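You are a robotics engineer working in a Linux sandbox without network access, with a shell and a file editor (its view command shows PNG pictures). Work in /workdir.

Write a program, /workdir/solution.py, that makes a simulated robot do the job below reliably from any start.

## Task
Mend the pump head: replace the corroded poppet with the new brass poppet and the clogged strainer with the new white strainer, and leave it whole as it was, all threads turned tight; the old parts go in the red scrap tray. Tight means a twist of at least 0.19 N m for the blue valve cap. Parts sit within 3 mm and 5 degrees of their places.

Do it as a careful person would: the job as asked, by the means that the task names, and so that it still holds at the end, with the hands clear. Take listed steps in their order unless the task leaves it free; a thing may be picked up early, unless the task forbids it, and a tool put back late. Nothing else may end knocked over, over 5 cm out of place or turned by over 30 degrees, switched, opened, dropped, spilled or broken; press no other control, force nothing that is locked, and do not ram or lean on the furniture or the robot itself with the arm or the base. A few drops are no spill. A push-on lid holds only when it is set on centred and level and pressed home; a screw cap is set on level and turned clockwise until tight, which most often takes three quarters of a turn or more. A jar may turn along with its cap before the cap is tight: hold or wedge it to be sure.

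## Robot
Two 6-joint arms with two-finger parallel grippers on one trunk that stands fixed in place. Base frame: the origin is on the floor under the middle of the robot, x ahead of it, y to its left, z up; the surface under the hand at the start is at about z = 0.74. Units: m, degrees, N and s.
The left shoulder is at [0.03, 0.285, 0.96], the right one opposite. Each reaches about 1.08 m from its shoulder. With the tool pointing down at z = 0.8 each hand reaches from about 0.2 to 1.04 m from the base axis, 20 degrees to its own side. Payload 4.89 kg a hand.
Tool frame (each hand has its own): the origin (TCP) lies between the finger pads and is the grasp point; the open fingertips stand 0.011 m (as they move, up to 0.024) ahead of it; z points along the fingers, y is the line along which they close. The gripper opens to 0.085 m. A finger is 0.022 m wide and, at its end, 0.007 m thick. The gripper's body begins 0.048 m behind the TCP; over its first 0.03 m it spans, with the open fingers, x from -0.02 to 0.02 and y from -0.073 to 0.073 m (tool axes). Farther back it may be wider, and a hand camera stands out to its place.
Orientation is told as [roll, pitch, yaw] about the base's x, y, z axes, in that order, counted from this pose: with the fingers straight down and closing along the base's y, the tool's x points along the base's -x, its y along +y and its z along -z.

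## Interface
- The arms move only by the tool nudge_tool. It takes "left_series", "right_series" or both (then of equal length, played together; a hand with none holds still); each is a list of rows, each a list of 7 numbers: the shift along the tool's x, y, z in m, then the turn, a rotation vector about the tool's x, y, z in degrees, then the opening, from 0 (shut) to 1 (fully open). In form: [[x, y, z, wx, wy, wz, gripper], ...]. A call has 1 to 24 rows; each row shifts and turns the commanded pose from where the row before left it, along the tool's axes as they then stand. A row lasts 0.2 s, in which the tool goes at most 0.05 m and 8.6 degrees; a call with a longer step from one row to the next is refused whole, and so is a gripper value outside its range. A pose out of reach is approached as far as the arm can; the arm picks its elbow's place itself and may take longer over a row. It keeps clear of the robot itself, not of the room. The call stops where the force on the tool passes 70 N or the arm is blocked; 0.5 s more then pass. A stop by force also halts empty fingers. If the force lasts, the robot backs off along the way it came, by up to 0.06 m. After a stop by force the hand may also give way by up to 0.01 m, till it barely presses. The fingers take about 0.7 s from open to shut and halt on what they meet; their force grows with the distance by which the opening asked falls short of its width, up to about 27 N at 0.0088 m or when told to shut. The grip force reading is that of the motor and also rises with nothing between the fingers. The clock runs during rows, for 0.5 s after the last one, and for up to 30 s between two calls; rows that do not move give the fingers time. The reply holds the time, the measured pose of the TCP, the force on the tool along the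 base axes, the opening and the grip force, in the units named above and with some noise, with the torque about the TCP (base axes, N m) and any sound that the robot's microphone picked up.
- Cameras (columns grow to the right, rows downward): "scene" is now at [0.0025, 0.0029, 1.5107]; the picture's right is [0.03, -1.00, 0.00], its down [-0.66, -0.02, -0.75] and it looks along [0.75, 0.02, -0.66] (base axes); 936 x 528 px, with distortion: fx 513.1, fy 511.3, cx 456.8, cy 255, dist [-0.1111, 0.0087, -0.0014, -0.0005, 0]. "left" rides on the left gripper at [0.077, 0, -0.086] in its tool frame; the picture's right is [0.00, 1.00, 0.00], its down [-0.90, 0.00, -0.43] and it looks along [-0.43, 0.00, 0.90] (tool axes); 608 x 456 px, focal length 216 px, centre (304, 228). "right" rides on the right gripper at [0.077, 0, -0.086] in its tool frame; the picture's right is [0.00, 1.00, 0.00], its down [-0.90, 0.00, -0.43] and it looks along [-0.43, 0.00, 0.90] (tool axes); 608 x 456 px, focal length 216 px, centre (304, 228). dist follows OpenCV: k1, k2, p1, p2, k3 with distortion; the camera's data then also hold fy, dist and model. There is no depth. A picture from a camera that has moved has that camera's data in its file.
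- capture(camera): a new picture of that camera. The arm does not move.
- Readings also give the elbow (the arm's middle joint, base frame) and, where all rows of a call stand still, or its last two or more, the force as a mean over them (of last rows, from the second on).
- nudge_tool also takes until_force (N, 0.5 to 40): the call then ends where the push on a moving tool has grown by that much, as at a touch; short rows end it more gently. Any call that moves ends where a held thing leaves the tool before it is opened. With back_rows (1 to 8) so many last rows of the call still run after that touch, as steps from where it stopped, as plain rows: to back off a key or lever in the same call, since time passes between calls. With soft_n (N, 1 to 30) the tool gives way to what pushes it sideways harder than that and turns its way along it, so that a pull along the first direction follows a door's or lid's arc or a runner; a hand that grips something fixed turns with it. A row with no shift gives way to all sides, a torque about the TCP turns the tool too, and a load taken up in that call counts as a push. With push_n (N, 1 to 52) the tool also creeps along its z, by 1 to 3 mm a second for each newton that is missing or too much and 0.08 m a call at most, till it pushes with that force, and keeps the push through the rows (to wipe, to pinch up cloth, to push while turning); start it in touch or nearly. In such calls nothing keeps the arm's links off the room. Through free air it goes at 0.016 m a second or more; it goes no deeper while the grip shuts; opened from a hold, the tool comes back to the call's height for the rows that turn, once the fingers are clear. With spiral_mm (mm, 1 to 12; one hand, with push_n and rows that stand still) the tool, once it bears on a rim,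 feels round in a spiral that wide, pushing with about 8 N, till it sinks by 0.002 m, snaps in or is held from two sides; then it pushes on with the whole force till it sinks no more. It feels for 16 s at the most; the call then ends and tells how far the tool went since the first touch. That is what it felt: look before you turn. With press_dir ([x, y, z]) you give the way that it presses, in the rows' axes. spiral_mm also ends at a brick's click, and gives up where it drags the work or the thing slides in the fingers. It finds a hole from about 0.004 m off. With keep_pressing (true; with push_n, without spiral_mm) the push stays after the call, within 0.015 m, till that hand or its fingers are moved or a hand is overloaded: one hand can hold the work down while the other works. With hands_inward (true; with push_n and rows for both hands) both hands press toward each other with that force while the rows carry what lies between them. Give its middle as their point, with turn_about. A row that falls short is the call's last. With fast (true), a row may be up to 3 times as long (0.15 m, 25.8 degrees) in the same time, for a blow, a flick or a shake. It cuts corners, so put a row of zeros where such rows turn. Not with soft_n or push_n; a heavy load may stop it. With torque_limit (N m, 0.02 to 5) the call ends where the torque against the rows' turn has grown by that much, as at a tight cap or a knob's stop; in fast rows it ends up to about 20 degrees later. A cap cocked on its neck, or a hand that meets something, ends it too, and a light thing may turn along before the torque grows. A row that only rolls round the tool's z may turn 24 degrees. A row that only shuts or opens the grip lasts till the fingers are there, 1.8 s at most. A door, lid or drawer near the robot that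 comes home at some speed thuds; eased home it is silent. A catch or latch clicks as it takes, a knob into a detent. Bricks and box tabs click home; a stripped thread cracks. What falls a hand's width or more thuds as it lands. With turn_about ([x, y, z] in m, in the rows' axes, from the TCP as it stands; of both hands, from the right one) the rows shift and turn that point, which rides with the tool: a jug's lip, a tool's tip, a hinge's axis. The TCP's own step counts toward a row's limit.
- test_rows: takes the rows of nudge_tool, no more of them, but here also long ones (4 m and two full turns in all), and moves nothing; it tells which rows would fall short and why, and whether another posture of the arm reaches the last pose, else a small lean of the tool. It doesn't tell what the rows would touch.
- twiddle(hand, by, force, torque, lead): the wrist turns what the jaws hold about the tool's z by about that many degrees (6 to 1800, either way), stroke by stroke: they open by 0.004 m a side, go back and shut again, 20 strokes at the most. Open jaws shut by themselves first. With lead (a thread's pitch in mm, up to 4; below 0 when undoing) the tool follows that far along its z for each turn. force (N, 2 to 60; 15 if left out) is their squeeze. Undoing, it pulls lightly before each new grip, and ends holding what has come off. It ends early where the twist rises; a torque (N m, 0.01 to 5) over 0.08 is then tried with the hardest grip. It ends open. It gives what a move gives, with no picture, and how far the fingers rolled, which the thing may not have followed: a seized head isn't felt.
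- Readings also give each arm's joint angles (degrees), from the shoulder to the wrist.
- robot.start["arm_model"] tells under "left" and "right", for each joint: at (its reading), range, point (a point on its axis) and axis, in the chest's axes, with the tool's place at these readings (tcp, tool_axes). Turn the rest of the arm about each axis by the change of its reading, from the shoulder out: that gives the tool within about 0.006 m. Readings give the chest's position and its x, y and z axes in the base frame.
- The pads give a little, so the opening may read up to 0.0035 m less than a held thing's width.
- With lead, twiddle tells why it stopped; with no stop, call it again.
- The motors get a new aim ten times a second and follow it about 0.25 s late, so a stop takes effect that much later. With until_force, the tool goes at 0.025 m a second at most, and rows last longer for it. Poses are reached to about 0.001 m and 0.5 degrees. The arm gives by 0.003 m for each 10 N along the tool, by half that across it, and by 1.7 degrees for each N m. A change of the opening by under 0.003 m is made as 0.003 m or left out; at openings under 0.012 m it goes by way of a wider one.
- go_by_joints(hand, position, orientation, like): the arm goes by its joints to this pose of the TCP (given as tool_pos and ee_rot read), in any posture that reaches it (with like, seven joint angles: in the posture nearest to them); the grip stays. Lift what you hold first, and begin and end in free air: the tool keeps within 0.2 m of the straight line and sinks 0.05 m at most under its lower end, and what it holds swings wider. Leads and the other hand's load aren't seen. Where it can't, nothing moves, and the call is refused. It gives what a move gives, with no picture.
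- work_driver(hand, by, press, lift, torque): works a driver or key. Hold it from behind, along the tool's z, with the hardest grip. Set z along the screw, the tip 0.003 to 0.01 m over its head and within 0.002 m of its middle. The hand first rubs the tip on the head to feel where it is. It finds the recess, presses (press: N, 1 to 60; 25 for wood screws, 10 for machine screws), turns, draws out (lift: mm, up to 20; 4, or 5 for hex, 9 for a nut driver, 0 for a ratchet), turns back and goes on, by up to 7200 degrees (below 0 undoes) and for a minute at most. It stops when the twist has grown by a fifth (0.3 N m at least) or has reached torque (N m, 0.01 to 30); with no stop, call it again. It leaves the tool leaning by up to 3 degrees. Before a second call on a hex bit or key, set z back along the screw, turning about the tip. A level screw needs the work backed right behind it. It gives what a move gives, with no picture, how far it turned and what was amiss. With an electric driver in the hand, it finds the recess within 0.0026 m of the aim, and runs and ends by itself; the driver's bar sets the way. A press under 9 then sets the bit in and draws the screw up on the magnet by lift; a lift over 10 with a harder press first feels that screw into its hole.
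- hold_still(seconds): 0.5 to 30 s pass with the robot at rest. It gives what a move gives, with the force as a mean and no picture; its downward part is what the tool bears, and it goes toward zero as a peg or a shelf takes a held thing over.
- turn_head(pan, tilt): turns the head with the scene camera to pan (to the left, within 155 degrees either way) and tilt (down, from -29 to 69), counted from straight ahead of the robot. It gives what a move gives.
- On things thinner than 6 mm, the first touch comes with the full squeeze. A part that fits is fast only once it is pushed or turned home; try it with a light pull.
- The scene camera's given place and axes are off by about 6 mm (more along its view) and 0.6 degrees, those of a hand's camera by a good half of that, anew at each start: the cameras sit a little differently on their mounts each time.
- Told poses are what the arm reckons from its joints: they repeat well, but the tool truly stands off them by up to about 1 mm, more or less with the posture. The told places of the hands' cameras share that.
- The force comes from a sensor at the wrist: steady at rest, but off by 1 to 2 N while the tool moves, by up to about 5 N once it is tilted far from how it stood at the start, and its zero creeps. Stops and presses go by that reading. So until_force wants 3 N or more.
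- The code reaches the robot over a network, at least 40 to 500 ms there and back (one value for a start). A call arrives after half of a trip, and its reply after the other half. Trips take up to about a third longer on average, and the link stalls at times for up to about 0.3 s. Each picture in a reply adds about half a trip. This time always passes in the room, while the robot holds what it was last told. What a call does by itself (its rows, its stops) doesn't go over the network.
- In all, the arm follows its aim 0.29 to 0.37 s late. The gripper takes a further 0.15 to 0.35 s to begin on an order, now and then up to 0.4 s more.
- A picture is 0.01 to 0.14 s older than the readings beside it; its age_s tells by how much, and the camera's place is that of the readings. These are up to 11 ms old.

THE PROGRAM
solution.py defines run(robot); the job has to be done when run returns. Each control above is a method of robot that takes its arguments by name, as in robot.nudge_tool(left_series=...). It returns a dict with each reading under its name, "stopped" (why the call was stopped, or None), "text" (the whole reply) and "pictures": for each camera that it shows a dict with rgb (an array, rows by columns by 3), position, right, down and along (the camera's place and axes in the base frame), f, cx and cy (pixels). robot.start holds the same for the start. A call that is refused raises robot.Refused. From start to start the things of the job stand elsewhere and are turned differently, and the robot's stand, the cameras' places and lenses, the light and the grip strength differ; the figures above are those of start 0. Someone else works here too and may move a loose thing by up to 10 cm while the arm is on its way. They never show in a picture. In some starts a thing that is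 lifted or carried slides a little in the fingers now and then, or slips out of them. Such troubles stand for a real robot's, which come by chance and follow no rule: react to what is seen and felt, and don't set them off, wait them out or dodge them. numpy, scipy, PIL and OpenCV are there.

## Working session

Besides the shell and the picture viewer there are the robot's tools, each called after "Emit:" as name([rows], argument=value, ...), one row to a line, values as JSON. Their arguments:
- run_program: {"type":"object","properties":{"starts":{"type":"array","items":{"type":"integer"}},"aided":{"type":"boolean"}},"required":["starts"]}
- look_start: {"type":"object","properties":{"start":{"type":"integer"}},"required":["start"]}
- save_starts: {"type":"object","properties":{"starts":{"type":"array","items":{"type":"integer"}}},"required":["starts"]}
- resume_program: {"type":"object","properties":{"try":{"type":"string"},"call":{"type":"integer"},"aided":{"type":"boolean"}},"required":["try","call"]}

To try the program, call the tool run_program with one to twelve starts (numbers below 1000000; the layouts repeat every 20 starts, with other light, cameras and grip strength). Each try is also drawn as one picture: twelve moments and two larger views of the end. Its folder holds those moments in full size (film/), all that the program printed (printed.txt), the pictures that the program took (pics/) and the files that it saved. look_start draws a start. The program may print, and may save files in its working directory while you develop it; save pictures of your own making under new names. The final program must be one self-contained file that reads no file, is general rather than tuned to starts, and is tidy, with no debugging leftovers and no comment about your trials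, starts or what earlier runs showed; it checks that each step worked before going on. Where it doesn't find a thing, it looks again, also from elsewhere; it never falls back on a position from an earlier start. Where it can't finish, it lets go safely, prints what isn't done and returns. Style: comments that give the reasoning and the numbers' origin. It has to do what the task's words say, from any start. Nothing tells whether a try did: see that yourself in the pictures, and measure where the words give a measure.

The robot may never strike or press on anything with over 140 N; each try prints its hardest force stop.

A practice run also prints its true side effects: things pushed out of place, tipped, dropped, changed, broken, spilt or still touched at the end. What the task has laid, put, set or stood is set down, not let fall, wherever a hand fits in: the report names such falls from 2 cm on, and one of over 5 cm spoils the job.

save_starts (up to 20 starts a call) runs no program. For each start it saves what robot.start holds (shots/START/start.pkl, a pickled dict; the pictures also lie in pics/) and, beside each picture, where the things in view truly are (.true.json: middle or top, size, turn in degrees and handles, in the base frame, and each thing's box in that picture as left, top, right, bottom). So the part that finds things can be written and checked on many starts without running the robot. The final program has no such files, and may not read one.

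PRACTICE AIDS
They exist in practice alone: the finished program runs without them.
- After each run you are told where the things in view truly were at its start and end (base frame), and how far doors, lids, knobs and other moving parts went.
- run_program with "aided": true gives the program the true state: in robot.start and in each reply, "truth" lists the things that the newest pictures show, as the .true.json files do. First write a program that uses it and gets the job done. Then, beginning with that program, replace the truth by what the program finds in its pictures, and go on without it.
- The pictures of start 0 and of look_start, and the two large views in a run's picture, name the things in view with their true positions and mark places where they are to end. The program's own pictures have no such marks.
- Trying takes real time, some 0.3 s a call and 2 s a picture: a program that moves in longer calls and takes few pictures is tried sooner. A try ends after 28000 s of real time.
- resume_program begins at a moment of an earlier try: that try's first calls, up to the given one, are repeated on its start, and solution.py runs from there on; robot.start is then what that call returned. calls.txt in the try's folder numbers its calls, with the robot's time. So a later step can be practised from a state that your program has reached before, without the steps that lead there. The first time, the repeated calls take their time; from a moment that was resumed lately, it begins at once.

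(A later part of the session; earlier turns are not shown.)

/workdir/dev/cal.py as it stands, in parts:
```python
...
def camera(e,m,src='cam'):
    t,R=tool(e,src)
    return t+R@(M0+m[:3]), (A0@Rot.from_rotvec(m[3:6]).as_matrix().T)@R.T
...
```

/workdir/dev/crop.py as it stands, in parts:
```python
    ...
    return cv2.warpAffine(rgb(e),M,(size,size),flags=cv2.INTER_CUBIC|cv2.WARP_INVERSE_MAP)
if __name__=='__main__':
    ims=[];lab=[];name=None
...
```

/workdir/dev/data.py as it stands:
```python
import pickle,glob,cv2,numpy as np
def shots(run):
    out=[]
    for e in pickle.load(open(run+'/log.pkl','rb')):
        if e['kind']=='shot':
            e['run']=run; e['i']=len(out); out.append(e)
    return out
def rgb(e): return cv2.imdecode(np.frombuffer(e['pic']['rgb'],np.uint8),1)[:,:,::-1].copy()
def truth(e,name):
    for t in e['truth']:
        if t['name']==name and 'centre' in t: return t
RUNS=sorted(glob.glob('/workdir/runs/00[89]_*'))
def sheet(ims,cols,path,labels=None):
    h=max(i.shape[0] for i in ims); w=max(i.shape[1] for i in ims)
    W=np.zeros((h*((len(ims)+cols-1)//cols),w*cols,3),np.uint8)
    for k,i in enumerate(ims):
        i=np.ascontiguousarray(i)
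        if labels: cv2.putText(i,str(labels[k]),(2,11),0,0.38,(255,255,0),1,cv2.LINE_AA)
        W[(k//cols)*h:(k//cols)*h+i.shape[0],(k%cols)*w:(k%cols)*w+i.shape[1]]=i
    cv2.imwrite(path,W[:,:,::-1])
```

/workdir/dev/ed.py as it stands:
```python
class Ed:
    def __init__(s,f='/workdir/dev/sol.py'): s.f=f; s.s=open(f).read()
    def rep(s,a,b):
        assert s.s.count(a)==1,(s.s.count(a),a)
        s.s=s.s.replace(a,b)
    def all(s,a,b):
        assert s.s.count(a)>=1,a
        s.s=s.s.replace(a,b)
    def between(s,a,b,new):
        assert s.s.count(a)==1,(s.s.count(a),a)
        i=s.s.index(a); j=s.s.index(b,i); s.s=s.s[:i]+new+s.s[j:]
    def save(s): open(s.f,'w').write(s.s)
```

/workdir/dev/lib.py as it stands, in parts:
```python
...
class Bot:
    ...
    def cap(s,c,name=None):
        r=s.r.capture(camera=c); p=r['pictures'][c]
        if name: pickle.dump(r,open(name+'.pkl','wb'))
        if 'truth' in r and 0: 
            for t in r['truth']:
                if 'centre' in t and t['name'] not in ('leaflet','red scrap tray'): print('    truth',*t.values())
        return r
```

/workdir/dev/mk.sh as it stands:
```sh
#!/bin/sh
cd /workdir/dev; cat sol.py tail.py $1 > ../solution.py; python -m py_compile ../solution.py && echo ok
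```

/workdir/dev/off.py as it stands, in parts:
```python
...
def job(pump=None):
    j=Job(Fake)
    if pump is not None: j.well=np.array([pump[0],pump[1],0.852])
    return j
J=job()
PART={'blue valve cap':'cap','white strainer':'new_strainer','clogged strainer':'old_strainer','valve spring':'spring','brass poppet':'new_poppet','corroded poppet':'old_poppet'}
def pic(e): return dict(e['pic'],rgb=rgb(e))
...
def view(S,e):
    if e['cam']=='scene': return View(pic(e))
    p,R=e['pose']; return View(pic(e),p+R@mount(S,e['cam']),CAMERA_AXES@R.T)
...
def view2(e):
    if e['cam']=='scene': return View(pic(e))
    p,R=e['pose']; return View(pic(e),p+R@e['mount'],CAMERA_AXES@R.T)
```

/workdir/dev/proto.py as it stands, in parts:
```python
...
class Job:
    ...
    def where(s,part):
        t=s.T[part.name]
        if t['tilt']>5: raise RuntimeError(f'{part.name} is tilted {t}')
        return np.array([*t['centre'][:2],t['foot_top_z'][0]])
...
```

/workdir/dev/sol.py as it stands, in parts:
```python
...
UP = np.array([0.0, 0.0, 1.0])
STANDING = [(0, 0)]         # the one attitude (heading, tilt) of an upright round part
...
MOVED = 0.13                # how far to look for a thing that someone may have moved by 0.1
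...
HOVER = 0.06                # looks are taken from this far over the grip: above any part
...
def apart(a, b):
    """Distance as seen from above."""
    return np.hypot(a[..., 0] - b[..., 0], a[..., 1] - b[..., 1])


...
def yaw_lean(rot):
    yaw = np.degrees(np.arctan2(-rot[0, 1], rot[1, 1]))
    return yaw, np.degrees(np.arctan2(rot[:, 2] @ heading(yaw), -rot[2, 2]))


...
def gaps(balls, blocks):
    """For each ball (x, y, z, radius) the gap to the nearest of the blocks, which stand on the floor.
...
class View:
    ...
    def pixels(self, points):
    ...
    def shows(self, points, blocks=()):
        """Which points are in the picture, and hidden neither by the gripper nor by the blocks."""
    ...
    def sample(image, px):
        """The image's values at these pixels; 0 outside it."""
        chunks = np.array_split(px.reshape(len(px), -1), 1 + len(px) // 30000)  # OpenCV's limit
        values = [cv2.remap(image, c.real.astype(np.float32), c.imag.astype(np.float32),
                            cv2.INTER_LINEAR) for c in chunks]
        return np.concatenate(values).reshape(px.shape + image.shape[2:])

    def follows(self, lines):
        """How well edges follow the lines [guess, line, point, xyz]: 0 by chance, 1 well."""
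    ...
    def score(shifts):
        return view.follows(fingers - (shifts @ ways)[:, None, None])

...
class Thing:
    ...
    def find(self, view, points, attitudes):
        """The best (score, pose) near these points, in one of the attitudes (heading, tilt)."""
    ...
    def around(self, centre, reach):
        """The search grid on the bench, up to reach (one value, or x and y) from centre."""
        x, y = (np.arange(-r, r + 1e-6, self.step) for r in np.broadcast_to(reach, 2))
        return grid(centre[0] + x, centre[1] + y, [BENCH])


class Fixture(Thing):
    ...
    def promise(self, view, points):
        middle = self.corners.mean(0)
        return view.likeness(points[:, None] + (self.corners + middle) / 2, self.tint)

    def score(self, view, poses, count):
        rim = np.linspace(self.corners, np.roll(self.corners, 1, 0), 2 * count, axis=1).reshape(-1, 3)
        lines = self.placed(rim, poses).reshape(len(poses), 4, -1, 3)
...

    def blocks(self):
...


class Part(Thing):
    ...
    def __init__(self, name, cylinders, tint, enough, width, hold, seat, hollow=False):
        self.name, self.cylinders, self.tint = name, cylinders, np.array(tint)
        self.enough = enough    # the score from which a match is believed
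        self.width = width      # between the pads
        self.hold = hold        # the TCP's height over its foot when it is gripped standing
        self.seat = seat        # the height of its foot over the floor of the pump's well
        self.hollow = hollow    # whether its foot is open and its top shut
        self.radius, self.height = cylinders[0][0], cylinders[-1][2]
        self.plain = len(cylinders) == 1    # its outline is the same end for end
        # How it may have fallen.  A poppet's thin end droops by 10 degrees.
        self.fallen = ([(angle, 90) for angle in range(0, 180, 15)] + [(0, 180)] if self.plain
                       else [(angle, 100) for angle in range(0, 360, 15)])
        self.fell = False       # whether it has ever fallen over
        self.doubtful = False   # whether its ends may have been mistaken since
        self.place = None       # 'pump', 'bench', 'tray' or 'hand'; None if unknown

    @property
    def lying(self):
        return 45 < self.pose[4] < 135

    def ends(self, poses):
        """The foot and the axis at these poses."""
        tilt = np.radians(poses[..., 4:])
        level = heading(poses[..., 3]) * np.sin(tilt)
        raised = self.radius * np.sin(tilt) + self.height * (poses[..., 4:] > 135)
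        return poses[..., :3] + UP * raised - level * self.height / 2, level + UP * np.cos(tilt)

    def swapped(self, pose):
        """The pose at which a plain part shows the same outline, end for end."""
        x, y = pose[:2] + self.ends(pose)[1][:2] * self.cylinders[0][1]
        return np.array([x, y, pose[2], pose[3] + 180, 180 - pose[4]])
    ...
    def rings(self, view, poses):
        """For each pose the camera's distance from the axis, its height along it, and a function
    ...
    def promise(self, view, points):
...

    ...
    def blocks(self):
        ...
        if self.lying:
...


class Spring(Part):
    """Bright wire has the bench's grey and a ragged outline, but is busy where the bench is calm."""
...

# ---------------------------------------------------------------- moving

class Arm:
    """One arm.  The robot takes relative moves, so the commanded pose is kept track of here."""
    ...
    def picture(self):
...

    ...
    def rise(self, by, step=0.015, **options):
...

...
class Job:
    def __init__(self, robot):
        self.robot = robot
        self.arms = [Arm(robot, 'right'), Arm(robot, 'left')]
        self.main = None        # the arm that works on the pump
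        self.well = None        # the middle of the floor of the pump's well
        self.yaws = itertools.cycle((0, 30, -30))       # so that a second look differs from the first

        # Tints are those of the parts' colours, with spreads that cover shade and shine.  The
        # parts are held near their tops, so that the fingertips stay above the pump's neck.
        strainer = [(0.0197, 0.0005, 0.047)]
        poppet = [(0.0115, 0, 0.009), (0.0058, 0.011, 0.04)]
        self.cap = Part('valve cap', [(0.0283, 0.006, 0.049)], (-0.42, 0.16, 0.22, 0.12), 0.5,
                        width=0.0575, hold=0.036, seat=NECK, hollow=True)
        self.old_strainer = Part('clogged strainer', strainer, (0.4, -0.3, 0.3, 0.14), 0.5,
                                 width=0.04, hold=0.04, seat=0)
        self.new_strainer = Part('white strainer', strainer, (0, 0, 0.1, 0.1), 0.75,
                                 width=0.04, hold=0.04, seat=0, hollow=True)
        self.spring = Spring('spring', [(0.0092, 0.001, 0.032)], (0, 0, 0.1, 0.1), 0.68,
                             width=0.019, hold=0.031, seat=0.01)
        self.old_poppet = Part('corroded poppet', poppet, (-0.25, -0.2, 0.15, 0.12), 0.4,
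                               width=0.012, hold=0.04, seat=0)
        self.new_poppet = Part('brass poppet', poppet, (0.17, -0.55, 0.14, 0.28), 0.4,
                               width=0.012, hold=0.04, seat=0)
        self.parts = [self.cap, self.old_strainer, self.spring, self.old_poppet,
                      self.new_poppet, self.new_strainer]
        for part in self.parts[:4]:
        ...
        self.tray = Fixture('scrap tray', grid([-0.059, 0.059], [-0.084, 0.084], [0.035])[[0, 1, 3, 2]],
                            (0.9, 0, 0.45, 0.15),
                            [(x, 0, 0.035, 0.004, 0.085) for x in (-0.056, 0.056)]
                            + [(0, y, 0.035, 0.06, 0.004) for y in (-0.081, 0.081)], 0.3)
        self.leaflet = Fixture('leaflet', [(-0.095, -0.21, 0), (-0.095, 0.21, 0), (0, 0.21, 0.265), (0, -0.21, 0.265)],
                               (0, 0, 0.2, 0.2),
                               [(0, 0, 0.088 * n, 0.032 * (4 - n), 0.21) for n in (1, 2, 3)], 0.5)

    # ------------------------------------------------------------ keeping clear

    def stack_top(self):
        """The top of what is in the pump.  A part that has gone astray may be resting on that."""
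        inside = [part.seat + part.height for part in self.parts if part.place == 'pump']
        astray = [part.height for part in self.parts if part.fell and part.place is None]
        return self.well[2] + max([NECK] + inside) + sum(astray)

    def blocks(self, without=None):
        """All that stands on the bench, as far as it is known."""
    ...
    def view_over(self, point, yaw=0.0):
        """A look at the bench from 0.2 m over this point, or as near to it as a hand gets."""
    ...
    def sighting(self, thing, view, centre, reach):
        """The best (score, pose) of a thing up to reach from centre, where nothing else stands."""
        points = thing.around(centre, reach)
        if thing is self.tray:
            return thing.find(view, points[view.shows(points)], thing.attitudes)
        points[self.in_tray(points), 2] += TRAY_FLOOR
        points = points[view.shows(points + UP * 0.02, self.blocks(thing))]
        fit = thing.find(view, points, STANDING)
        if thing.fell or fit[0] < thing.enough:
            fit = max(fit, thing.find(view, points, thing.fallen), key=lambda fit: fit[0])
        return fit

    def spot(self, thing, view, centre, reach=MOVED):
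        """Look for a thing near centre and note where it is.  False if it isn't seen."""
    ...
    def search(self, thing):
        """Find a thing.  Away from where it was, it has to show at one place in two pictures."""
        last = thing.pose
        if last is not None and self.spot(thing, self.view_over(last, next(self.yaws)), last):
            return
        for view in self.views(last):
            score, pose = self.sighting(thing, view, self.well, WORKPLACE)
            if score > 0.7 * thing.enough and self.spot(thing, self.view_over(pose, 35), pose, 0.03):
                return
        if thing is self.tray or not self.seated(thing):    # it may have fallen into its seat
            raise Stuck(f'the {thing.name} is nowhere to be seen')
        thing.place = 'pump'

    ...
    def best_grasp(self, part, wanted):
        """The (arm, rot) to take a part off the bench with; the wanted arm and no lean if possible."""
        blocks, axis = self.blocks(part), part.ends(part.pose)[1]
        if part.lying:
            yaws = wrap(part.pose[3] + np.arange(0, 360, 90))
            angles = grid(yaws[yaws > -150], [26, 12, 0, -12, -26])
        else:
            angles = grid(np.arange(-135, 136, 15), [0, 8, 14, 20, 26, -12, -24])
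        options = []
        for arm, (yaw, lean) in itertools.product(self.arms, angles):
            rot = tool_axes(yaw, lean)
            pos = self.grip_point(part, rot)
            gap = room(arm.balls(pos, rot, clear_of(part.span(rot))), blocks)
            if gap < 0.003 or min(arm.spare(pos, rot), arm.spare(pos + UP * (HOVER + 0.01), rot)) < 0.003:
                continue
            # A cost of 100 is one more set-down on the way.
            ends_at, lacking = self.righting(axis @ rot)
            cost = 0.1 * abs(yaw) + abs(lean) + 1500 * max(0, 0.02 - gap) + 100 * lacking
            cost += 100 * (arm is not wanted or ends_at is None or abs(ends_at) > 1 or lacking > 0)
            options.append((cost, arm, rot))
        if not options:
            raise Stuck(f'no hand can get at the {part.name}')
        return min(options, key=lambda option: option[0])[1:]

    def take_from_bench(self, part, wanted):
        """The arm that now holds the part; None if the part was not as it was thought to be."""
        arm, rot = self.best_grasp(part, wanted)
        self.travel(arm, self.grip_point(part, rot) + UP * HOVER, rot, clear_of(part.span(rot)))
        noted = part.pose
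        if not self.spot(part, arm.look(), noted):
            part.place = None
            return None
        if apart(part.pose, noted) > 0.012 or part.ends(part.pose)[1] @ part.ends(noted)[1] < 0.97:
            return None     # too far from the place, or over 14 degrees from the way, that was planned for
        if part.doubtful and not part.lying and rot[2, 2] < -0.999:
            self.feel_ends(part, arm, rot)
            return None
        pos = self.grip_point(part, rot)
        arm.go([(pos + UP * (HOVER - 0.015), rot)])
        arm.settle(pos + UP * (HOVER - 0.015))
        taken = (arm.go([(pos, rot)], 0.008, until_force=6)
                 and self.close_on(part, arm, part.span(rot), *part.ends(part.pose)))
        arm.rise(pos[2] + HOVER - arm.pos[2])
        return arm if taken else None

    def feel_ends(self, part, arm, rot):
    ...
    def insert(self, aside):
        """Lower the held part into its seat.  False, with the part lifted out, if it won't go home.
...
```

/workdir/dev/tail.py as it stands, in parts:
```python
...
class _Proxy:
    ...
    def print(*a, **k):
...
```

View /tmp/a.png

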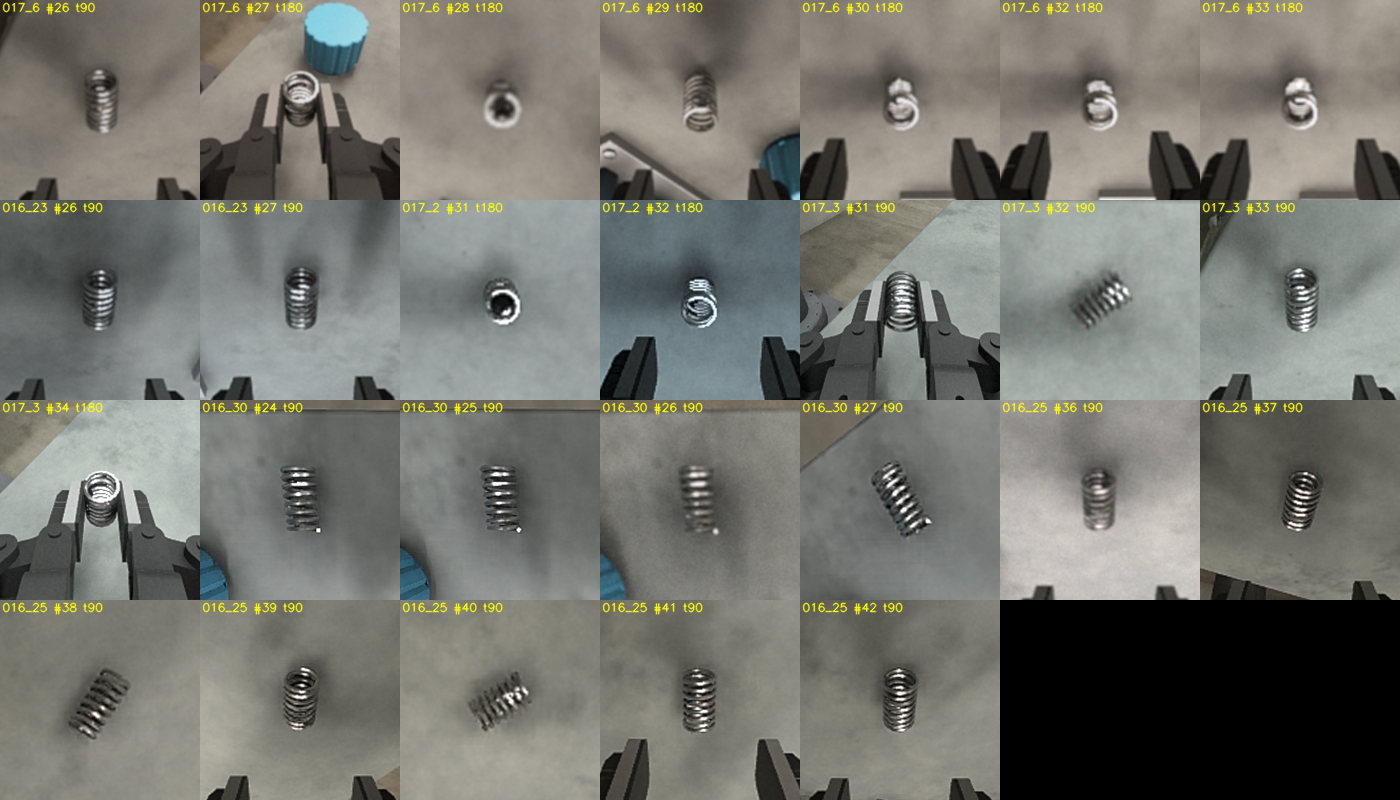

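```bash
cd /workdir/dev; cat > w3.py <<'E'
from off import *
import glob,random
items=[]
for r in sorted(glob.glob('/workdir/runs/01[3-7]_*')):
    if not os.path.exists(r+'/log.pkl'): continue
    S=shots(r)
    for i,e in enumerate(S):
        if e['cam']=='scene' or not e['truth']: continue
        t=truth(e,'valve spring')
        if not t or t['centre'][2]>0.758 or t['centre'][2]<0.74: continue
        v=view2(e); c=np.array(t['centre'])
        if np.linalg.norm(c-e['pose'][0])>0.24 or not v.shows(c[None])[0] or np.linalg.norm(c-e['pose'][0])<0.05: continue
        if yaw_lean(e['pose'][1])[1]<-30: continue
        d=apart(c,e['pose'][0])
        if d>0.07: continue
        items.append((r.split('/')[-1],i,dict(e,truth=[t]),t))
print(len(items),sum(45<t['tilt']<135 for *_,t in items))
pickle.dump(items,open('spr2.pkl','wb'))
E
python w3.py; cat > w4.py <<'E'
from off import *
items=pickle.load(open('spr2.pkl','rb')); V=[view2(e) for _,_,e,_ in items]
class Sp(Spring):
    W=(0.4,0.8,0,0)
    def shape(self, view, poses, outline):
        distance,along,points = self.rings(view, poses)
        busy=(Spring.shape(self,view,poses,outline)-0.4*outline)/0.8
        sweep=np.linspace(-1,1,7)
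        coil=view.follows(np.stack([points(0.008,z,1.2*sweep) for z in np.linspace(0.003,0.029,6)],1))
        end=np.where(along>0.016,0.031,0.001)
        ring=view.follows(np.stack([points(r,end,np.pi*np.linspace(-1,1,17)) for r in (0.0095,0.0068)],1))
        w=self.W
        return w[0]*outline+w[1]*busy+w[2]*coil+w[3]*ring
P=J.spring; P.__class__=Sp
for W in [(0.4,0.8,0,0),(0.3,0.6,0.4,0),(0.2,0.6,0.3,0.3),(0,0.6,0.4,0.4),(0.3,0.7,0,0.3)]:
    P.W=W; ms=[];ml=[];err=[];tr=[]
    for (r,i,e,t),v in zip(items,V):
        pts=P.around(t['centre'],0.016)+[0.0013,0.0007,0]
        a=P.find(v,pts,STANDING); b=P.find(v,pts,P.fallen[:-1])
        if 45<t['tilt']<135: ml.append(b[0]-a[0]); tr.append(b[0])
        else:
            ms.append(a[0]-b[0]); tr.append(a[0])
            if e['pose'][0][2]<0.85 and abs(yaw_lean(e['pose'][1])[1])<2: err.append(((a[1][:3]-[*t['centre'][:2],0.74])@e['pose'][1])[:2]*1000)
    err=np.array(err)
    print(W,'stand',np.percentile(ms,[0,5,25,50]),'lie',np.percentile(ml,[0,5,25,50]),'true',np.percentile(tr,[0,5,50]),'err',err.mean(0),err.std(0),abs(err).max(0),len(err),flush=True)
E
python w4.py
```

```text
102 30
(0.4, 0.8, 0, 0) stand [-0.1  -0.02  0.01  0.03] lie [0.01 0.05 0.1  0.13] true [0.62 0.75 0.9 ] err [0.29 0.22] [1.14 0.49] [5.45 1.19] 55
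(0.3, 0.6, 0.4, 0) stand [-0.06  0.01  0.06  0.1 ] lie [-0.22 -0.13  0.01  0.04] true [0.58 0.67 0.83] err [0.62 0.31] [2.83 0.57] [10.7   1.61] 55
(0.2, 0.6, 0.3, 0.3) stand [-0.09  0.01  0.11  0.16] lie [-0.05 -0.    0.08  0.11] true [0.64 0.75 0.91] err [0.27 0.25] [1.5  0.48] [9.33 1.22] 55
(0, 0.6, 0.4, 0.4) stand [-0.21 -0.05  0.06  0.13] lie [0.07 0.09 0.14 0.17] true [0.6  0.73 0.94] err [0.49 0.28] [2.57 0.68] [15.5   2.42] 55
(0.3, 0.7, 0, 0.3) stand [-0.15 -0.03  0.06  0.11] lie [0.05 0.06 0.1  0.15] true [0.68 0.81 0.95] err [0.16 0.15] [0.72 0.43] [3.84 1.14] 55
```

```bash
cd /workdir/dev; sed -i 's/^for W in .*/for W in [(0.3,0.6,0,0.4),(0.25,0.6,0.1,0.4),(0.2,0.6,0,0.5),(0.3,0.5,0.15,0.4)]:/' w4.py; cat >> w4.py <<'E'
P.W=(0.3,0.6,0,0.4)
for (r,i,e,t),v in zip(items,V):
    pts=P.around(t['centre'],0.016)+[0.0013,0.0007,0]
    a=P.find(v,pts,STANDING); b=P.find(v,pts,P.fallen[:-1]); lie=45<t['tilt']<135
    if (b[0]-a[0])*(1 if lie else -1)<0.04 or max(a[0],b[0])<0.75: print(r,i,t['tilt'],round(a[0],2),round(b[0],2),e['tag'][:60],np.round(yaw_lean(e['pose'][1])),e['pose'][0][2])
E
python w4.py
```

```text
(0.3, 0.6, 0, 0.4) stand [-0.24 -0.06  0.07  0.13] lie [0.04 0.08 0.11 0.17] true [0.68 0.78 0.93] err [0.13 0.13] [0.7  0.46] [3.56 1.09] 55
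(0.25, 0.6, 0.1, 0.4) stand [-0.21 -0.04  0.09  0.15] lie [0.05 0.06 0.1  0.14] true [0.68 0.77 0.92] err [0.13 0.15] [0.73 0.46] [3.87 1.09] 55
(0.2, 0.6, 0, 0.5) stand [-0.33 -0.1   0.06  0.13] lie [0.04 0.08 0.17 0.2 ] true [0.68 0.77 0.93] err [0.05 0.11] [0.82 0.46] [3.35 1.2 ] 55
(0.3, 0.5, 0.15, 0.4) stand [-0.21 -0.02  0.11  0.16] lie [0.01 0.07 0.11 0.15] true [0.66 0.72 0.9 ] err [0.16 0.15] [0.73 0.48] [3.9  1.19] 55
014_start4 33 0 0.85 1.1 picture<look<still_there<take_from_bench<carry [179.  26.] 0.8263
015_start11 31 0 0.94 0.92 picture<look<take_from_bench<carry [-83.  26.] 0.8278
015_start13 19 0 0.77 0.73 picture<look<set_down<carry [ 0. -0.] 0.8202
015_start13 26 0 0.69 0.66 picture<look<take_from_bench<carry [ 0. -0.] 0.8299
015_start13 27 0 0.89 0.86 picture<look<view_over<search<carry [30. -0.] 0.9388
015_start16 27 0 0.78 0.79 picture<look<take_from_bench<carry [-0. -0.] 0.8312
015_start17 23 0 0.84 0.81 picture<look<take_from_bench<carry [0. 0.] 0.8307
016_start22 44 0 0.92 1.06 picture<look<take_from_bench<carry<tryit [-88.  26.] 0.8269
016_start22 46 0 0.8 0.88 picture<look<view_over<search<carry [-0. -0.] 0.9396
016_start27 43 0 0.74 0.78 picture<look<take_from_bench<carry<tryit [-15.   0.] 0.8309
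016_start27 48 180 0.68 0.73 picture<look<take_from_bench<carry<tryit [-0.  0.] 0.8313
016_start30 33 90 0.58 0.75 picture<look<take_from_bench<carry<tryit [179.  26.] 0.8265
017_start2 31 180 0.91 0.91 picture<look<view_over<search<carry [ 0. -0.] 0.9408
017_start6 28 180 0.78 0.94 picture<look<view_over<search<carry [30.  0.] 0.9399
017_start6 29 180 0.95 0.93 picture<look<take_from_bench<carry<tryit [55. 26.] 0.8272
017_start6 32 180 0.93 0.9 picture<look<set_down<carry<tryit [-0.  0.] 0.821
```

```bash
cd /workdir/dev; cat > /tmp/e.py <<'E'
import sys; sys.path.insert(0,'/workdir/dev')
from ed import Ed
e=Ed()
e.rep("""        points = self.rings(view, poses)[2]
        angles = np.arange(6) * np.pi / 3
""","""        _, along, points = self.rings(view, poses)
        # Both edges of the wire show in the turn that is nearest to the camera.
        end = np.where(along > self.height / 2, self.height - 0.001, 0.001)
        wire = view.follows(np.stack([points(radius, end, np.linspace(-np.pi, np.pi, 17))
                                      for radius in (0.0068, 0.0095)], 1))
        angles = np.arange(6) * np.pi / 3
""")
e.rep("return 0.4 * outline + 0.8 * busy","return 0.3 * outline + 0.4 * wire + 0.6 * busy")
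e.rep("""            fit = max(fit, thing.find(view, points, thing.fallen), key=lambda fit: fit[0])
        return fit
""","""            fallen = thing.find(view, points, thing.fallen)
            if fallen[0] > fit[0] + 0.05:       # with its free heading it fits anything that much better
                return fallen
        return fit
""")
e.save()
E
python /tmp/e.py; cat > w5.py <<'E'
from off import *
import glob
rng=np.random.default_rng(0); F=[]
for r in sorted(glob.glob('/workdir/runs/015_*')+glob.glob('/workdir/runs/017_*')):
    S=shots(r); cap=truth(S[6],'blue valve cap')['centre']; j=job(cap)
    tray=[t for e in S for t in e['truth'] or [] if t['name']=='red scrap tray'][0]
    j.tray.pose=np.array([cap[0]+0.03,cap[1]-0.27,0.74,0,0]); 
    C=[(i,e) for i,e in enumerate(S) if e['cam']!='scene' and i>7 and e['pose'][0][2]<0.95 and abs(yaw_lean(e['pose'][1])[1])<30]
    for k in rng.choice(len(C),4,replace=False):
        i,e=C[k]; v=view2(e)
        for P in (j.spring,j.new_strainer):
            nm={'spring':'valve spring'}.get(P.name,P.name)
            known=[x for x in S[max(0,i-3):i+4] if x['truth'] and truth(x,nm)]
            pts=P.around(e['pose'][0],MOVED); pts=pts[v.shows(pts+UP*0.02,j.blocks())]
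            for x in known: pts=pts[apart(pts,np.array(truth(x,nm)['centre']))>0.05]
            a=P.find(v,pts,STANDING); b=P.find(v,pts,P.fallen)
            F.append((P.name,a[0],b[0]))
            for f in (a,b):
                if f[0]>P.enough-0.03:
                    near=min((t for t in e['truth'] if 'centre' in t),key=lambda t:apart(np.array(t['centre']),f[1]))
                    print(r[-11:],i,P.name,round(f[0],2),f[1][:2]-cap[:2],f[1][4],near['name'],round(apart(np.array(near['centre']),f[1]),3),e['tag'][13:30],flush=True)
for n in ('spring','white strainer'):
    A=np.array([f[1:] for f in F if f[0]==n]); print(n,np.percentile(A,[50,90,100],axis=0).T)
E
python w5.py
```

```text
/015_start0 14 spring 0.68 [-0.13 -0.13] 90.0 blue valve cap 0.058 set_down<carry<op
/015_start0 25 spring 0.76 [-0.12  0.03] 90.0 white strainer 0.032 set_down<carry
/015_start0 22 spring 0.68 [-0.11  0.01] 0.0 brass poppet 0.01 take_from_bench<c
/015_start0 22 spring 0.66 [-0.11  0.01] 180.0 brass poppet 0.01 take_from_bench<c
015_start11 8 spring 0.93 [ 0.04 -0.09] 90.0 blue valve cap 0.102 find_pump<survey
015_start11 37 spring 0.73 [-0.08  0.19] 90.0 white strainer 0.041 take_from_bench<c
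015_start11 13 spring 0.73 [-0.12  0.2 ] 90.0 white strainer 0.036 view_over<search<
015_start11 30 spring 0.68 [-0.15 -0.18] 0.0 brass poppet 0.019 view_over<search<
015_start11 30 spring 0.72 [-0.25 -0.18] 90.0 brass poppet 0.101 view_over<search<
015_start13 27 spring 0.81 [ 0.03 -0.1 ] 90.0 brass poppet 0.107 view_over<search<
015_start13 33 spring 0.95 [-0.09 -0.13] 90.0 blue valve cap 0.123 take_from_bench<c
015_start13 23 spring 0.83 [-0.09  0.11] 90.0 valve spring 0.061 take_from_bench<c
015_start13 25 spring 0.77 [-0.02  0.1 ] 90.0 brass poppet 0.101 view_over<search<
015_start14 8 spring 0.94 [ 0.04 -0.09] 90.0 blue valve cap 0.099 find_pump<survey
015_start14 25 spring 0.79 [-0.1  -0.05] 90.0 white strainer 0.032 set_down<carry
015_start14 23 spring 0.92 [-0.09 -0.15] 90.0 valve spring 0.06 take_from_bench<c
015_start15 12 spring 0.69 [-0.02  0.27] 0.0 brass poppet 0.01 view_over<search<
015_start15 12 spring 0.89 [-0.12  0.18] 90.0 white strainer 0.037 view_over<search<
015_start15 27 spring 0.88 [-0.16  0.21] 90.0 white strainer 0.011 take_from_bench<c
015_start15 24 spring 0.68 [-0.14  0.1 ] 0.0 brass poppet 0.012 set_down<carry
015_start15 24 spring 1.01 [-0.15  0.21] 90.0 white strainer 0.005 set_down<carry
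015_start16 35 spring 0.69 [-0.04 -0.27] 90.0 red scrap tray 0.074 view_over<search<
015_start16 10 spring 1.01 [-0.04 -0.09] 90.0 blue valve cap 0.102 find_pump<survey
015_start17 24 spring 0.77 [-0.07  0.17] 90.0 white strainer 0.02 take_from_bench<c
015_start17 8 spring 0.88 [ 0.07 -0.08] 90.0 blue valve cap 0.104 find_pump<survey
015_start17 10 spring 0.8 [-0.1   0.02] 0.0 brass poppet 0.002 find_pump<survey
015_start17 10 spring 1.04 [-0.04 -0.1 ] 90.0 blue valve cap 0.104 find_pump<survey
015_start17 30 spring 0.67 [-0.04 -0.22] 90.0 corroded poppet 0.064 view_over<search<
015_start18 27 spring 0.69 [-0.04  0.09] 90.0 brass poppet 0.047 view_over<search<
015_start18 33 spring 0.72 [-0.07  0.15] 0.0 brass poppet 0.01 take_from_bench<c
015_start18 33 spring 0.8 [-0.03  0.1 ] 90.0 brass poppet 0.062 take_from_bench<c
015_start18 24 spring 0.73 [-0.08  0.18] 0.0 brass poppet 0.011 set_down<carry
015_start18 24 spring 0.95 [-0.03  0.14] 90.0 brass poppet 0.057 set_down<carry
015_start19 24 spring 0.73 [-0.11 -0.03] 90.0 blue valve cap 0.046 take_from_bench<c
015_start19 24 white strainer 0.75 [-0.2  -0.04] 90.0 blue valve cap 0.057 take_from_bench<c
015_start19 33 spring 0.78 [-0.07 -0.09] 90.0 white strainer 0.112 view_over<search<
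/015_start4 30 spring 0.96 [-0.1   0.17] 90.0 white strainer 0.013 take_from_bench<c
/015_start4 45 spring 0.67 [-0.22 -0.05] 90.0 blue valve cap 0.092 set_down<carry<cl
/017_start1 23 spring 0.77 [-0.07 -0.31] 90.0 corroded poppet 0.051 set_down<carry<tr
/017_start1 26 spring 0.79 [ 0.16 -0.12] 90.0 corroded poppet 0.179 set_down<carry<tr
/017_start1 33 spring 0.93 [0.06 0.07] 90.0 brass poppet 0.091 set_down<upset<tr
/017_start1 33 white strainer 0.75 [0.06 0.08] 90.0 valve spring 0.102 set_down<upset<tr
/017_start1 29 spring 0.87 [-0.07 -0.17] 90.0 valve spring 0.089 take_from_bench<u
/017_start2 33 spring 0.9 [-0.11 -0.05] 90.0 white strainer 0.003 set_down<carry<tr
/017_start2 43 spring 0.85 [-0.15 -0.03] 90.0 white strainer 0.007 take_from_bench<c
/017_start2 25 spring 0.73 [-0.12 -0.28] 0.0 corroded poppet 0.012 take_from_bench<c
/017_start2 25 spring 0.94 [-0.07 -0.33] 90.0 corroded poppet 0.064 take_from_bench<c
/017_start2 25 white strainer 0.76 [-0.07 -0.28] 90.0 corroded poppet 0.039 take_from_bench<c
/017_start3 33 spring 0.98 [-0.18 -0.32] 90.0 valve spring 0.103 take_from_bench<c
/017_start3 46 spring 0.89 [-0.14 -0.22] 90.0 white strainer 0.019 view_over<search<
/017_start3 39 spring 0.97 [-0.14  0.11] 90.0 white strainer 0.02 view_over<search<
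/017_start3 24 spring 0.74 [-0.12 -0.24] 0.0 corroded poppet 0.013 set_down<carry<tr
/017_start3 24 spring 0.7 [-0.12 -0.24] 180.0 corroded poppet 0.013 set_down<carry<tr
/017_start6 47 spring 0.94 [-0.16 -0.21] 90.0 white strainer 0.018 view_over<search<
/017_start6 55 spring 0.67 [-0.18 -0.26] 90.0 blue valve cap 0.032 take_from_bench<u
spring [[0.51 0.69 0.8 ]
 [0.77 0.95 1.04]]
white strainer [[0.43 0.53 0.68]
 [0.56 0.67 0.76]]
```

```bash
cd /workdir/dev; cat > w6.py <<'E'
from off import *
import glob
rng=np.random.default_rng(0); out=[]
for r in sorted(glob.glob('/workdir/runs/015_*')+glob.glob('/workdir/runs/017_*')+glob.glob('/workdir/runs/016_*')):
    S=shots(r); cap=truth(S[6],'blue valve cap')['centre']
    C=[(i,e) for i,e in enumerate(S) if e['cam']!='scene' and i>12 and e['pose'][0][2]<0.95 and abs(yaw_lean(e['pose'][1])[1])<30 and 'view_over' in e['tag'] or 'take_from' in e['tag']]
    for k in rng.choice(len(C),3,replace=False):
        i,e=C[k]; out.append((r[-11:],i,e,cap))
pickle.dump(out,open('neg.pkl','wb')); print(len(out))
E
python w6.py; cat > w7.py <<'E'
from off import *
import sys
neg=pickle.load(open('neg.pkl','rb')); items=[x for x in pickle.load(open('spr2.pkl','rb'))]
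def known(e,cap,without):
    j=job(cap); j.tray.pose=np.array([cap[0]+0.03,cap[1]-0.27,0.74,0,0])
    for p in j.parts: p.place=None
    for t in e['truth']:
        if t['name'] in PART and 'centre' in t and t['name']!=without:
            p=getattr(j,PART[t['name']])
            if apart(np.array(t['centre']),j.well)<0.01: p.place='pump'
            else: p.place='bench'; p.pose=np.array([*t['centre'][:2],0.74,0,0])
    return j
def feats(P,view,poses):
    distance,along,points = P.rings(view, poses)
    sweep=np.linspace(-1,1,7)
    coil=view.follows(np.stack([points(0.008,z,1.0*sweep) for z in np.linspace(0.003,0.029,6)],1))
    end=np.where(along>0.016,0.031,0.001)
    wire=view.follows(np.stack([points(r,end,np.pi*np.linspace(-1,1,17)) for r in (0.0095,0.0068)],1))
    angles = np.arange(6) * np.pi / 3
    coils = np.concatenate([points(0.7 * P.radius, z, angles) for z in np.linspace(0.008, P.height, 4)], 1)
    foot, axis = P.ends(poses)
    low, high = view.pixels(foot), view.pixels(foot + axis * P.height)
    scale = view.picture['f'] / ((foot + axis * P.height / 2 - view.place) @ view.axes[2])
    out = (1.25 * P.radius * scale + 4) * np.exp(1j * np.angle(high - low))
    fan = out[:, None] * np.exp(1j * np.linspace(-np.pi / 2, np.pi / 2, 7))
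    ring = np.c_[high[:, None] + fan, low[:, None] - fan, ((low + high) / 2)[:, None] + fan[:, [0, -1]]]
    I=view.sample(view.busy, view.pixels(coils)); O=view.sample(view.busy, ring)
    return coil,wire,I.mean(1),O.mean(1),np.sqrt((O**2).mean(1)),I.std(1)
class Sp(Spring):
    def shape(self,view,poses,outline):
        self.last=np.array([outline,*feats(self,view,poses)]); return np.array(self.W)@self.last
if __name__=='__main__':
  for W in eval(sys.argv[1]):
    fs=[];crops=[];NF=[];TF=[]
    for r,i,e,cap in neg:
        j=known(e,cap,'valve spring'); P=j.spring; P.__class__=Sp; P.W=W; v=view2(e)
        pts=P.around(e['pose'][0],MOVED); B=j.blocks(); pts=pts[v.shows(pts+UP*0.02,B)]
        pts=pts[gaps(np.c_[pts+UP*0.005,0*pts[:,0]],B)>0.006]
        t=truth(e,'valve spring')
        if t: pts=pts[apart(pts,np.array(t['centre']))>0.04]
        pts=pts[np.argsort(-P.promise(v,pts))[:900]]
        b=P.find(v,pts,P.fallen[:-1]); fs.append(b[0]); P.score(v,b[1][None],11); NF.append(P.last[:,0])
        px=v.pixels(b[1][:3]+UP*0.009); im=cv2.getRectSubPix(rgb(e),(64,64),(px.real,px.imag)); crops.append((b[0],cv2.resize(im,None,fx=2,fy=2),f'{r[-7:]}#{i} {b[0]:.2f}'))
    ts=[]
    for r,i,e,t in items:
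        if 45<t['tilt']<135:
            v=view2(e); b=P.find(v,P.around(t['centre'],0.008),P.fallen[:-1]); ts.append(b[0]); P.score(v,b[1][None],11); TF.append(P.last[:,0])
    print(W,'false',np.percentile(fs,[50,75,90,95,100]),'true',np.percentile(ts,[0,5,10,25,50]),flush=True)
    k=np.argsort(fs)[-20:]; print(' feat false',np.mean(np.array(NF)[k],0),'true',np.mean(TF,0),np.std(TF,0))
  crops.sort(key=lambda c:-c[0]); sheet([c[1] for c in crops[:20]],10,'/tmp/a.png',[c[2] for c in crops[:20]])
E
python w7.py "[(0.3,0,0.4,0.6,-0.6,0,0),(0.2,0.3,0.3,0.6,-0.6,0,0)]"
```

```text
72
(0.3, 0, 0.4, 0.6, -0.6, 0, 0) false [0.72 0.78 0.88 0.94 1.  ] true [0.75 0.77 0.79 0.85 0.92]
 feat false [0.38 0.2  1.36 0.6  0.24 0.4  0.27] true [ 0.78 -0.07  0.56  0.93  0.15  0.2   0.06] [0.2  0.15 0.26 0.09 0.09 0.13 0.09]
(0.2, 0.3, 0.3, 0.6, -0.6, 0, 0) false [0.65 0.73 0.78 0.85 0.91] true [0.69 0.74 0.75 0.77 0.83]
 feat false [0.18 0.46 1.38 0.59 0.24 0.39 0.29] true [0.46 0.32 0.81 0.84 0.17 0.25 0.17] [0.3  0.21 0.33 0.13 0.07 0.12 0.15]
```

View /tmp/a.png

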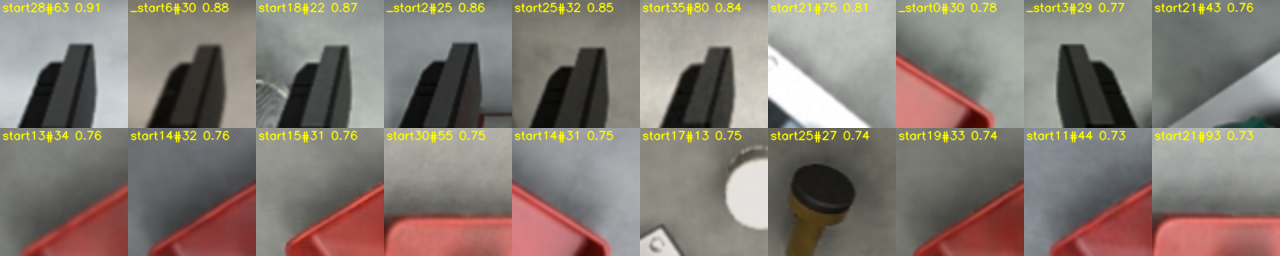

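```bash
cd /workdir/dev; cat > w8.py <<'E'
from w7 import *
class Sp2(Spring):
    def shape(self,view,poses,outline):
        distance,along,_=self.rings(view,poses)
        coil,wire,I,O,O2,sd=feats(self,view,poses)
        a=along[:,0]-0.016; facing=a**2/(a**2+distance[:,0]**2)
        we,k,wb,ws,wc=self.W
        return we*(outline+k*facing*(wire-outline))+wb*(I-O-ws*sd)+wc*coil
V=[view2(e) for _,_,e,_ in items]; NV=[view2(e) for _,_,e,_ in neg]
for W in eval(sys.argv[1]):
    fs=[];f0=[]
    for (r,i,e,cap),v in zip(neg,NV):
        j=known(e,cap,'valve spring'); P=j.spring; P.__class__=Sp2; P.W=W
        pts=P.around(e['pose'][0],MOVED); B=j.blocks(); pts=pts[v.shows(pts+UP*0.02,B)]
        pts=pts[gaps(np.c_[pts+UP*0.005,0*pts[:,0]],B)>0.006]
        t=truth(e,'valve spring')
        if t: pts=pts[apart(pts,np.array(t['centre']))>0.04]
        f0.append(P.find(v,pts,STANDING)[0])
        pts=pts[np.argsort(-P.promise(v,pts))[:700]]
        fs.append(P.find(v,pts,P.fallen[:-1])[0])
    ms=[];ml=[];err=[];ts=[];tl=[]
    for (r,i,e,t),v in zip(items,V):
        pts=P.around(t['centre'],0.016)+[0.0013,0.0007,0]
        a=P.find(v,pts,STANDING); b=P.find(v,pts,P.fallen[:-1])
        if 45<t['tilt']<135: ml.append(b[0]-a[0]); tl.append(b[0])
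        else:
            ms.append(a[0]-b[0]); ts.append(a[0])
            if e['pose'][0][2]<0.85 and abs(yaw_lean(e['pose'][1])[1])<2: err.append(((a[1][:3]-[*t['centre'][:2],0.74])@e['pose'][1])[:2]*1000)
    err=np.array(err); pc=np.percentile
    print(W,'false st',pc(f0,[75,95,100]),'ly',pc(fs,[75,95,100]),'true st',pc(ts,[0,5,25]),'ly',pc(tl,[0,5,25]),'\n    margin st',pc(ms,[0,5,25,50]),'ly',pc(ml,[0,5,25,50]),'err',err.std(0),abs(err).max(0),flush=True)
E
python w8.py "[(0.5,0.7,0.7,0.5,0),(0.5,0.7,0.7,0,0)]" > /tmp/o1 & python w8.py "[(0.5,0.7,0.7,0.5,0.15),(0.6,0.8,0.6,1.0,0.1)]"; wait; cat /tmp/o1
```

```text
(0.5, 0.7, 0.7, 0.5, 0.15) false st [0.51 0.65 0.77] ly [0.42 0.58 0.63] true st [0.62 0.76 0.9 ] ly [0.72 0.8  0.84] 
    margin st [-0.04  0.01  0.08  0.11] ly [0.05 0.06 0.1  0.13] err [0.81 0.45] [3.84 1.06]
(0.6, 0.8, 0.6, 1.0, 0.1) false st [0.4  0.54 0.7 ] ly [0.35 0.5  0.57] true st [0.6  0.73 0.86] ly [0.7  0.76 0.84] 
    margin st [-0.04  0.01  0.09  0.13] ly [0.07 0.09 0.13 0.18] err [0.72 0.46] [3.73 1.06]
(0.5, 0.7, 0.7, 0.5, 0) false st [0.44 0.54 0.65] ly [0.48 0.58 0.62] true st [0.59 0.74 0.84] ly [0.7  0.81 0.86] 
    margin st [-0.05 -0.01  0.05  0.07] ly [0.06 0.09 0.12 0.17] err [0.7  0.44] [3.52 1.21]
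(0.5, 0.7, 0.7, 0, 0) false st [0.51 0.6  0.65] ly [0.53 0.62 0.7 ] true st [0.62 0.76 0.85] ly [0.71 0.81 0.88] 
    margin st [-0.06 -0.01  0.05  0.07] ly [0.06 0.08 0.12 0.16] err [0.69 0.44] [3.52 1.09]
```

```bash
cd /workdir/dev; cat > /tmp/e.py <<'E'
import sys; sys.path.insert(0,'/workdir/dev')
from ed import Ed
e=Ed()
e.between("    def shape(self, view, poses, outline):\n        _, along, points","\n\n# ---------------------------------------------------------------- moving",'''    def shape(self, view, poses, outline):
        distance, along, points = self.rings(view, poses)
        sweep = np.linspace(-1, 1, 7)
        turns = view.follows(np.stack([points(0.008, z, sweep) for z in np.linspace(0.003, 0.029, 6)], 1))
        # The more an end faces the camera, the better both edges of its wire show.
        end = np.where(along > self.height / 2, self.height - 0.001, 0.001)
        wire = view.follows(np.stack([points(radius, end, np.linspace(-np.pi, np.pi, 17))
                                      for radius in (0.0068, 0.0095)], 1))
        facing = np.cos(np.arctan2(distance, along - self.height / 2))[:, 0] ** 2

        # It is evenly busy, unlike an edge, and a ring of pixels 4 px clear of its outline is calm.
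        coils = np.concatenate([points(0.7 * self.radius, z, np.arange(6) * np.pi / 3)
                                for z in np.linspace(0.008, self.height, 4)], 1)
        foot, axis = self.ends(poses)
        low, high = view.pixels(foot), view.pixels(foot + axis * self.height)
        scale = view.picture['f'] / ((foot + axis * self.height / 2 - view.place) @ view.axes[2])
        out = (1.25 * self.radius * scale + 4) * np.exp(1j * np.angle(high - low))
        fan = out[:, None] * np.exp(0.5j * np.pi * sweep)
        ring = np.c_[high[:, None] + fan, low[:, None] - fan, ((low + high) / 2)[:, None] + fan[:, [0, -1]]]
        inside = view.sample(view.busy, view.pixels(coils))
        busy = inside.mean(1) - inside.std(1) - view.sample(view.busy, ring).mean(1)
        return 0.6 * (busy + outline + 0.8 * facing * (wire - outline)) + 0.1 * turns
''')
e.rep("(0, 0, 0.1, 0.1), 0.68,","(0, 0, 0.1, 0.1), 0.6,")
e.rep("""        points = points[view.shows(points + UP * 0.02, self.blocks(thing))]
""","""        blocks = self.blocks(thing)
        free = gaps(np.c_[points, np.zeros(len(points))], blocks) > thing.radius / 2
        points = points[free & view.shows(points + UP * 0.02, blocks)]
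""")
e.rep("""        arm.rise(pos[2] + HOVER - arm.pos[2])
        return arm if taken else None
""","""        if not taken:
            part.place, part.fell = None, True      # it may have been misjudged, or knocked over
        arm.rise(pos[2] + HOVER - arm.pos[2])
        return arm if taken else None
""")
e.rep("""        self.yaws = itertools.cycle((0, 30, -30))       # so that a second look differs from the first
""","""        self.searches = 0       # how many there have been
""")
e.rep("""    # ------------------------------------------------------------ keeping clear
""","""    @property
    def yaw(self):
        \"\"\"The yaw to look and grip at.  Each search changes it, so that no mistake is just repeated.\"\"\"
        return (0, 30, -30)[self.searches % 3]

    # ------------------------------------------------------------ keeping clear
""")
e.rep("""        last = thing.pose
        if last is not None and self.spot(thing, self.view_over(last, next(self.yaws)), last):
""","""        last = thing.pose
        self.searches += 1
        if last is not None and self.spot(thing, self.view_over(last, self.yaw), last):
""")
e.rep("cost = 0.1 * abs(yaw) + abs(lean) +","cost = 0.1 * abs(yaw - self.yaw) + abs(lean) +")
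e.rep("""        self.fell = False       # whether it has ever fallen over
""","""        self.fell = False       # whether it may have fallen over at some time
""")
e.save()
E
python /tmp/e.py; ./mk.sh
```

```text
ok
```

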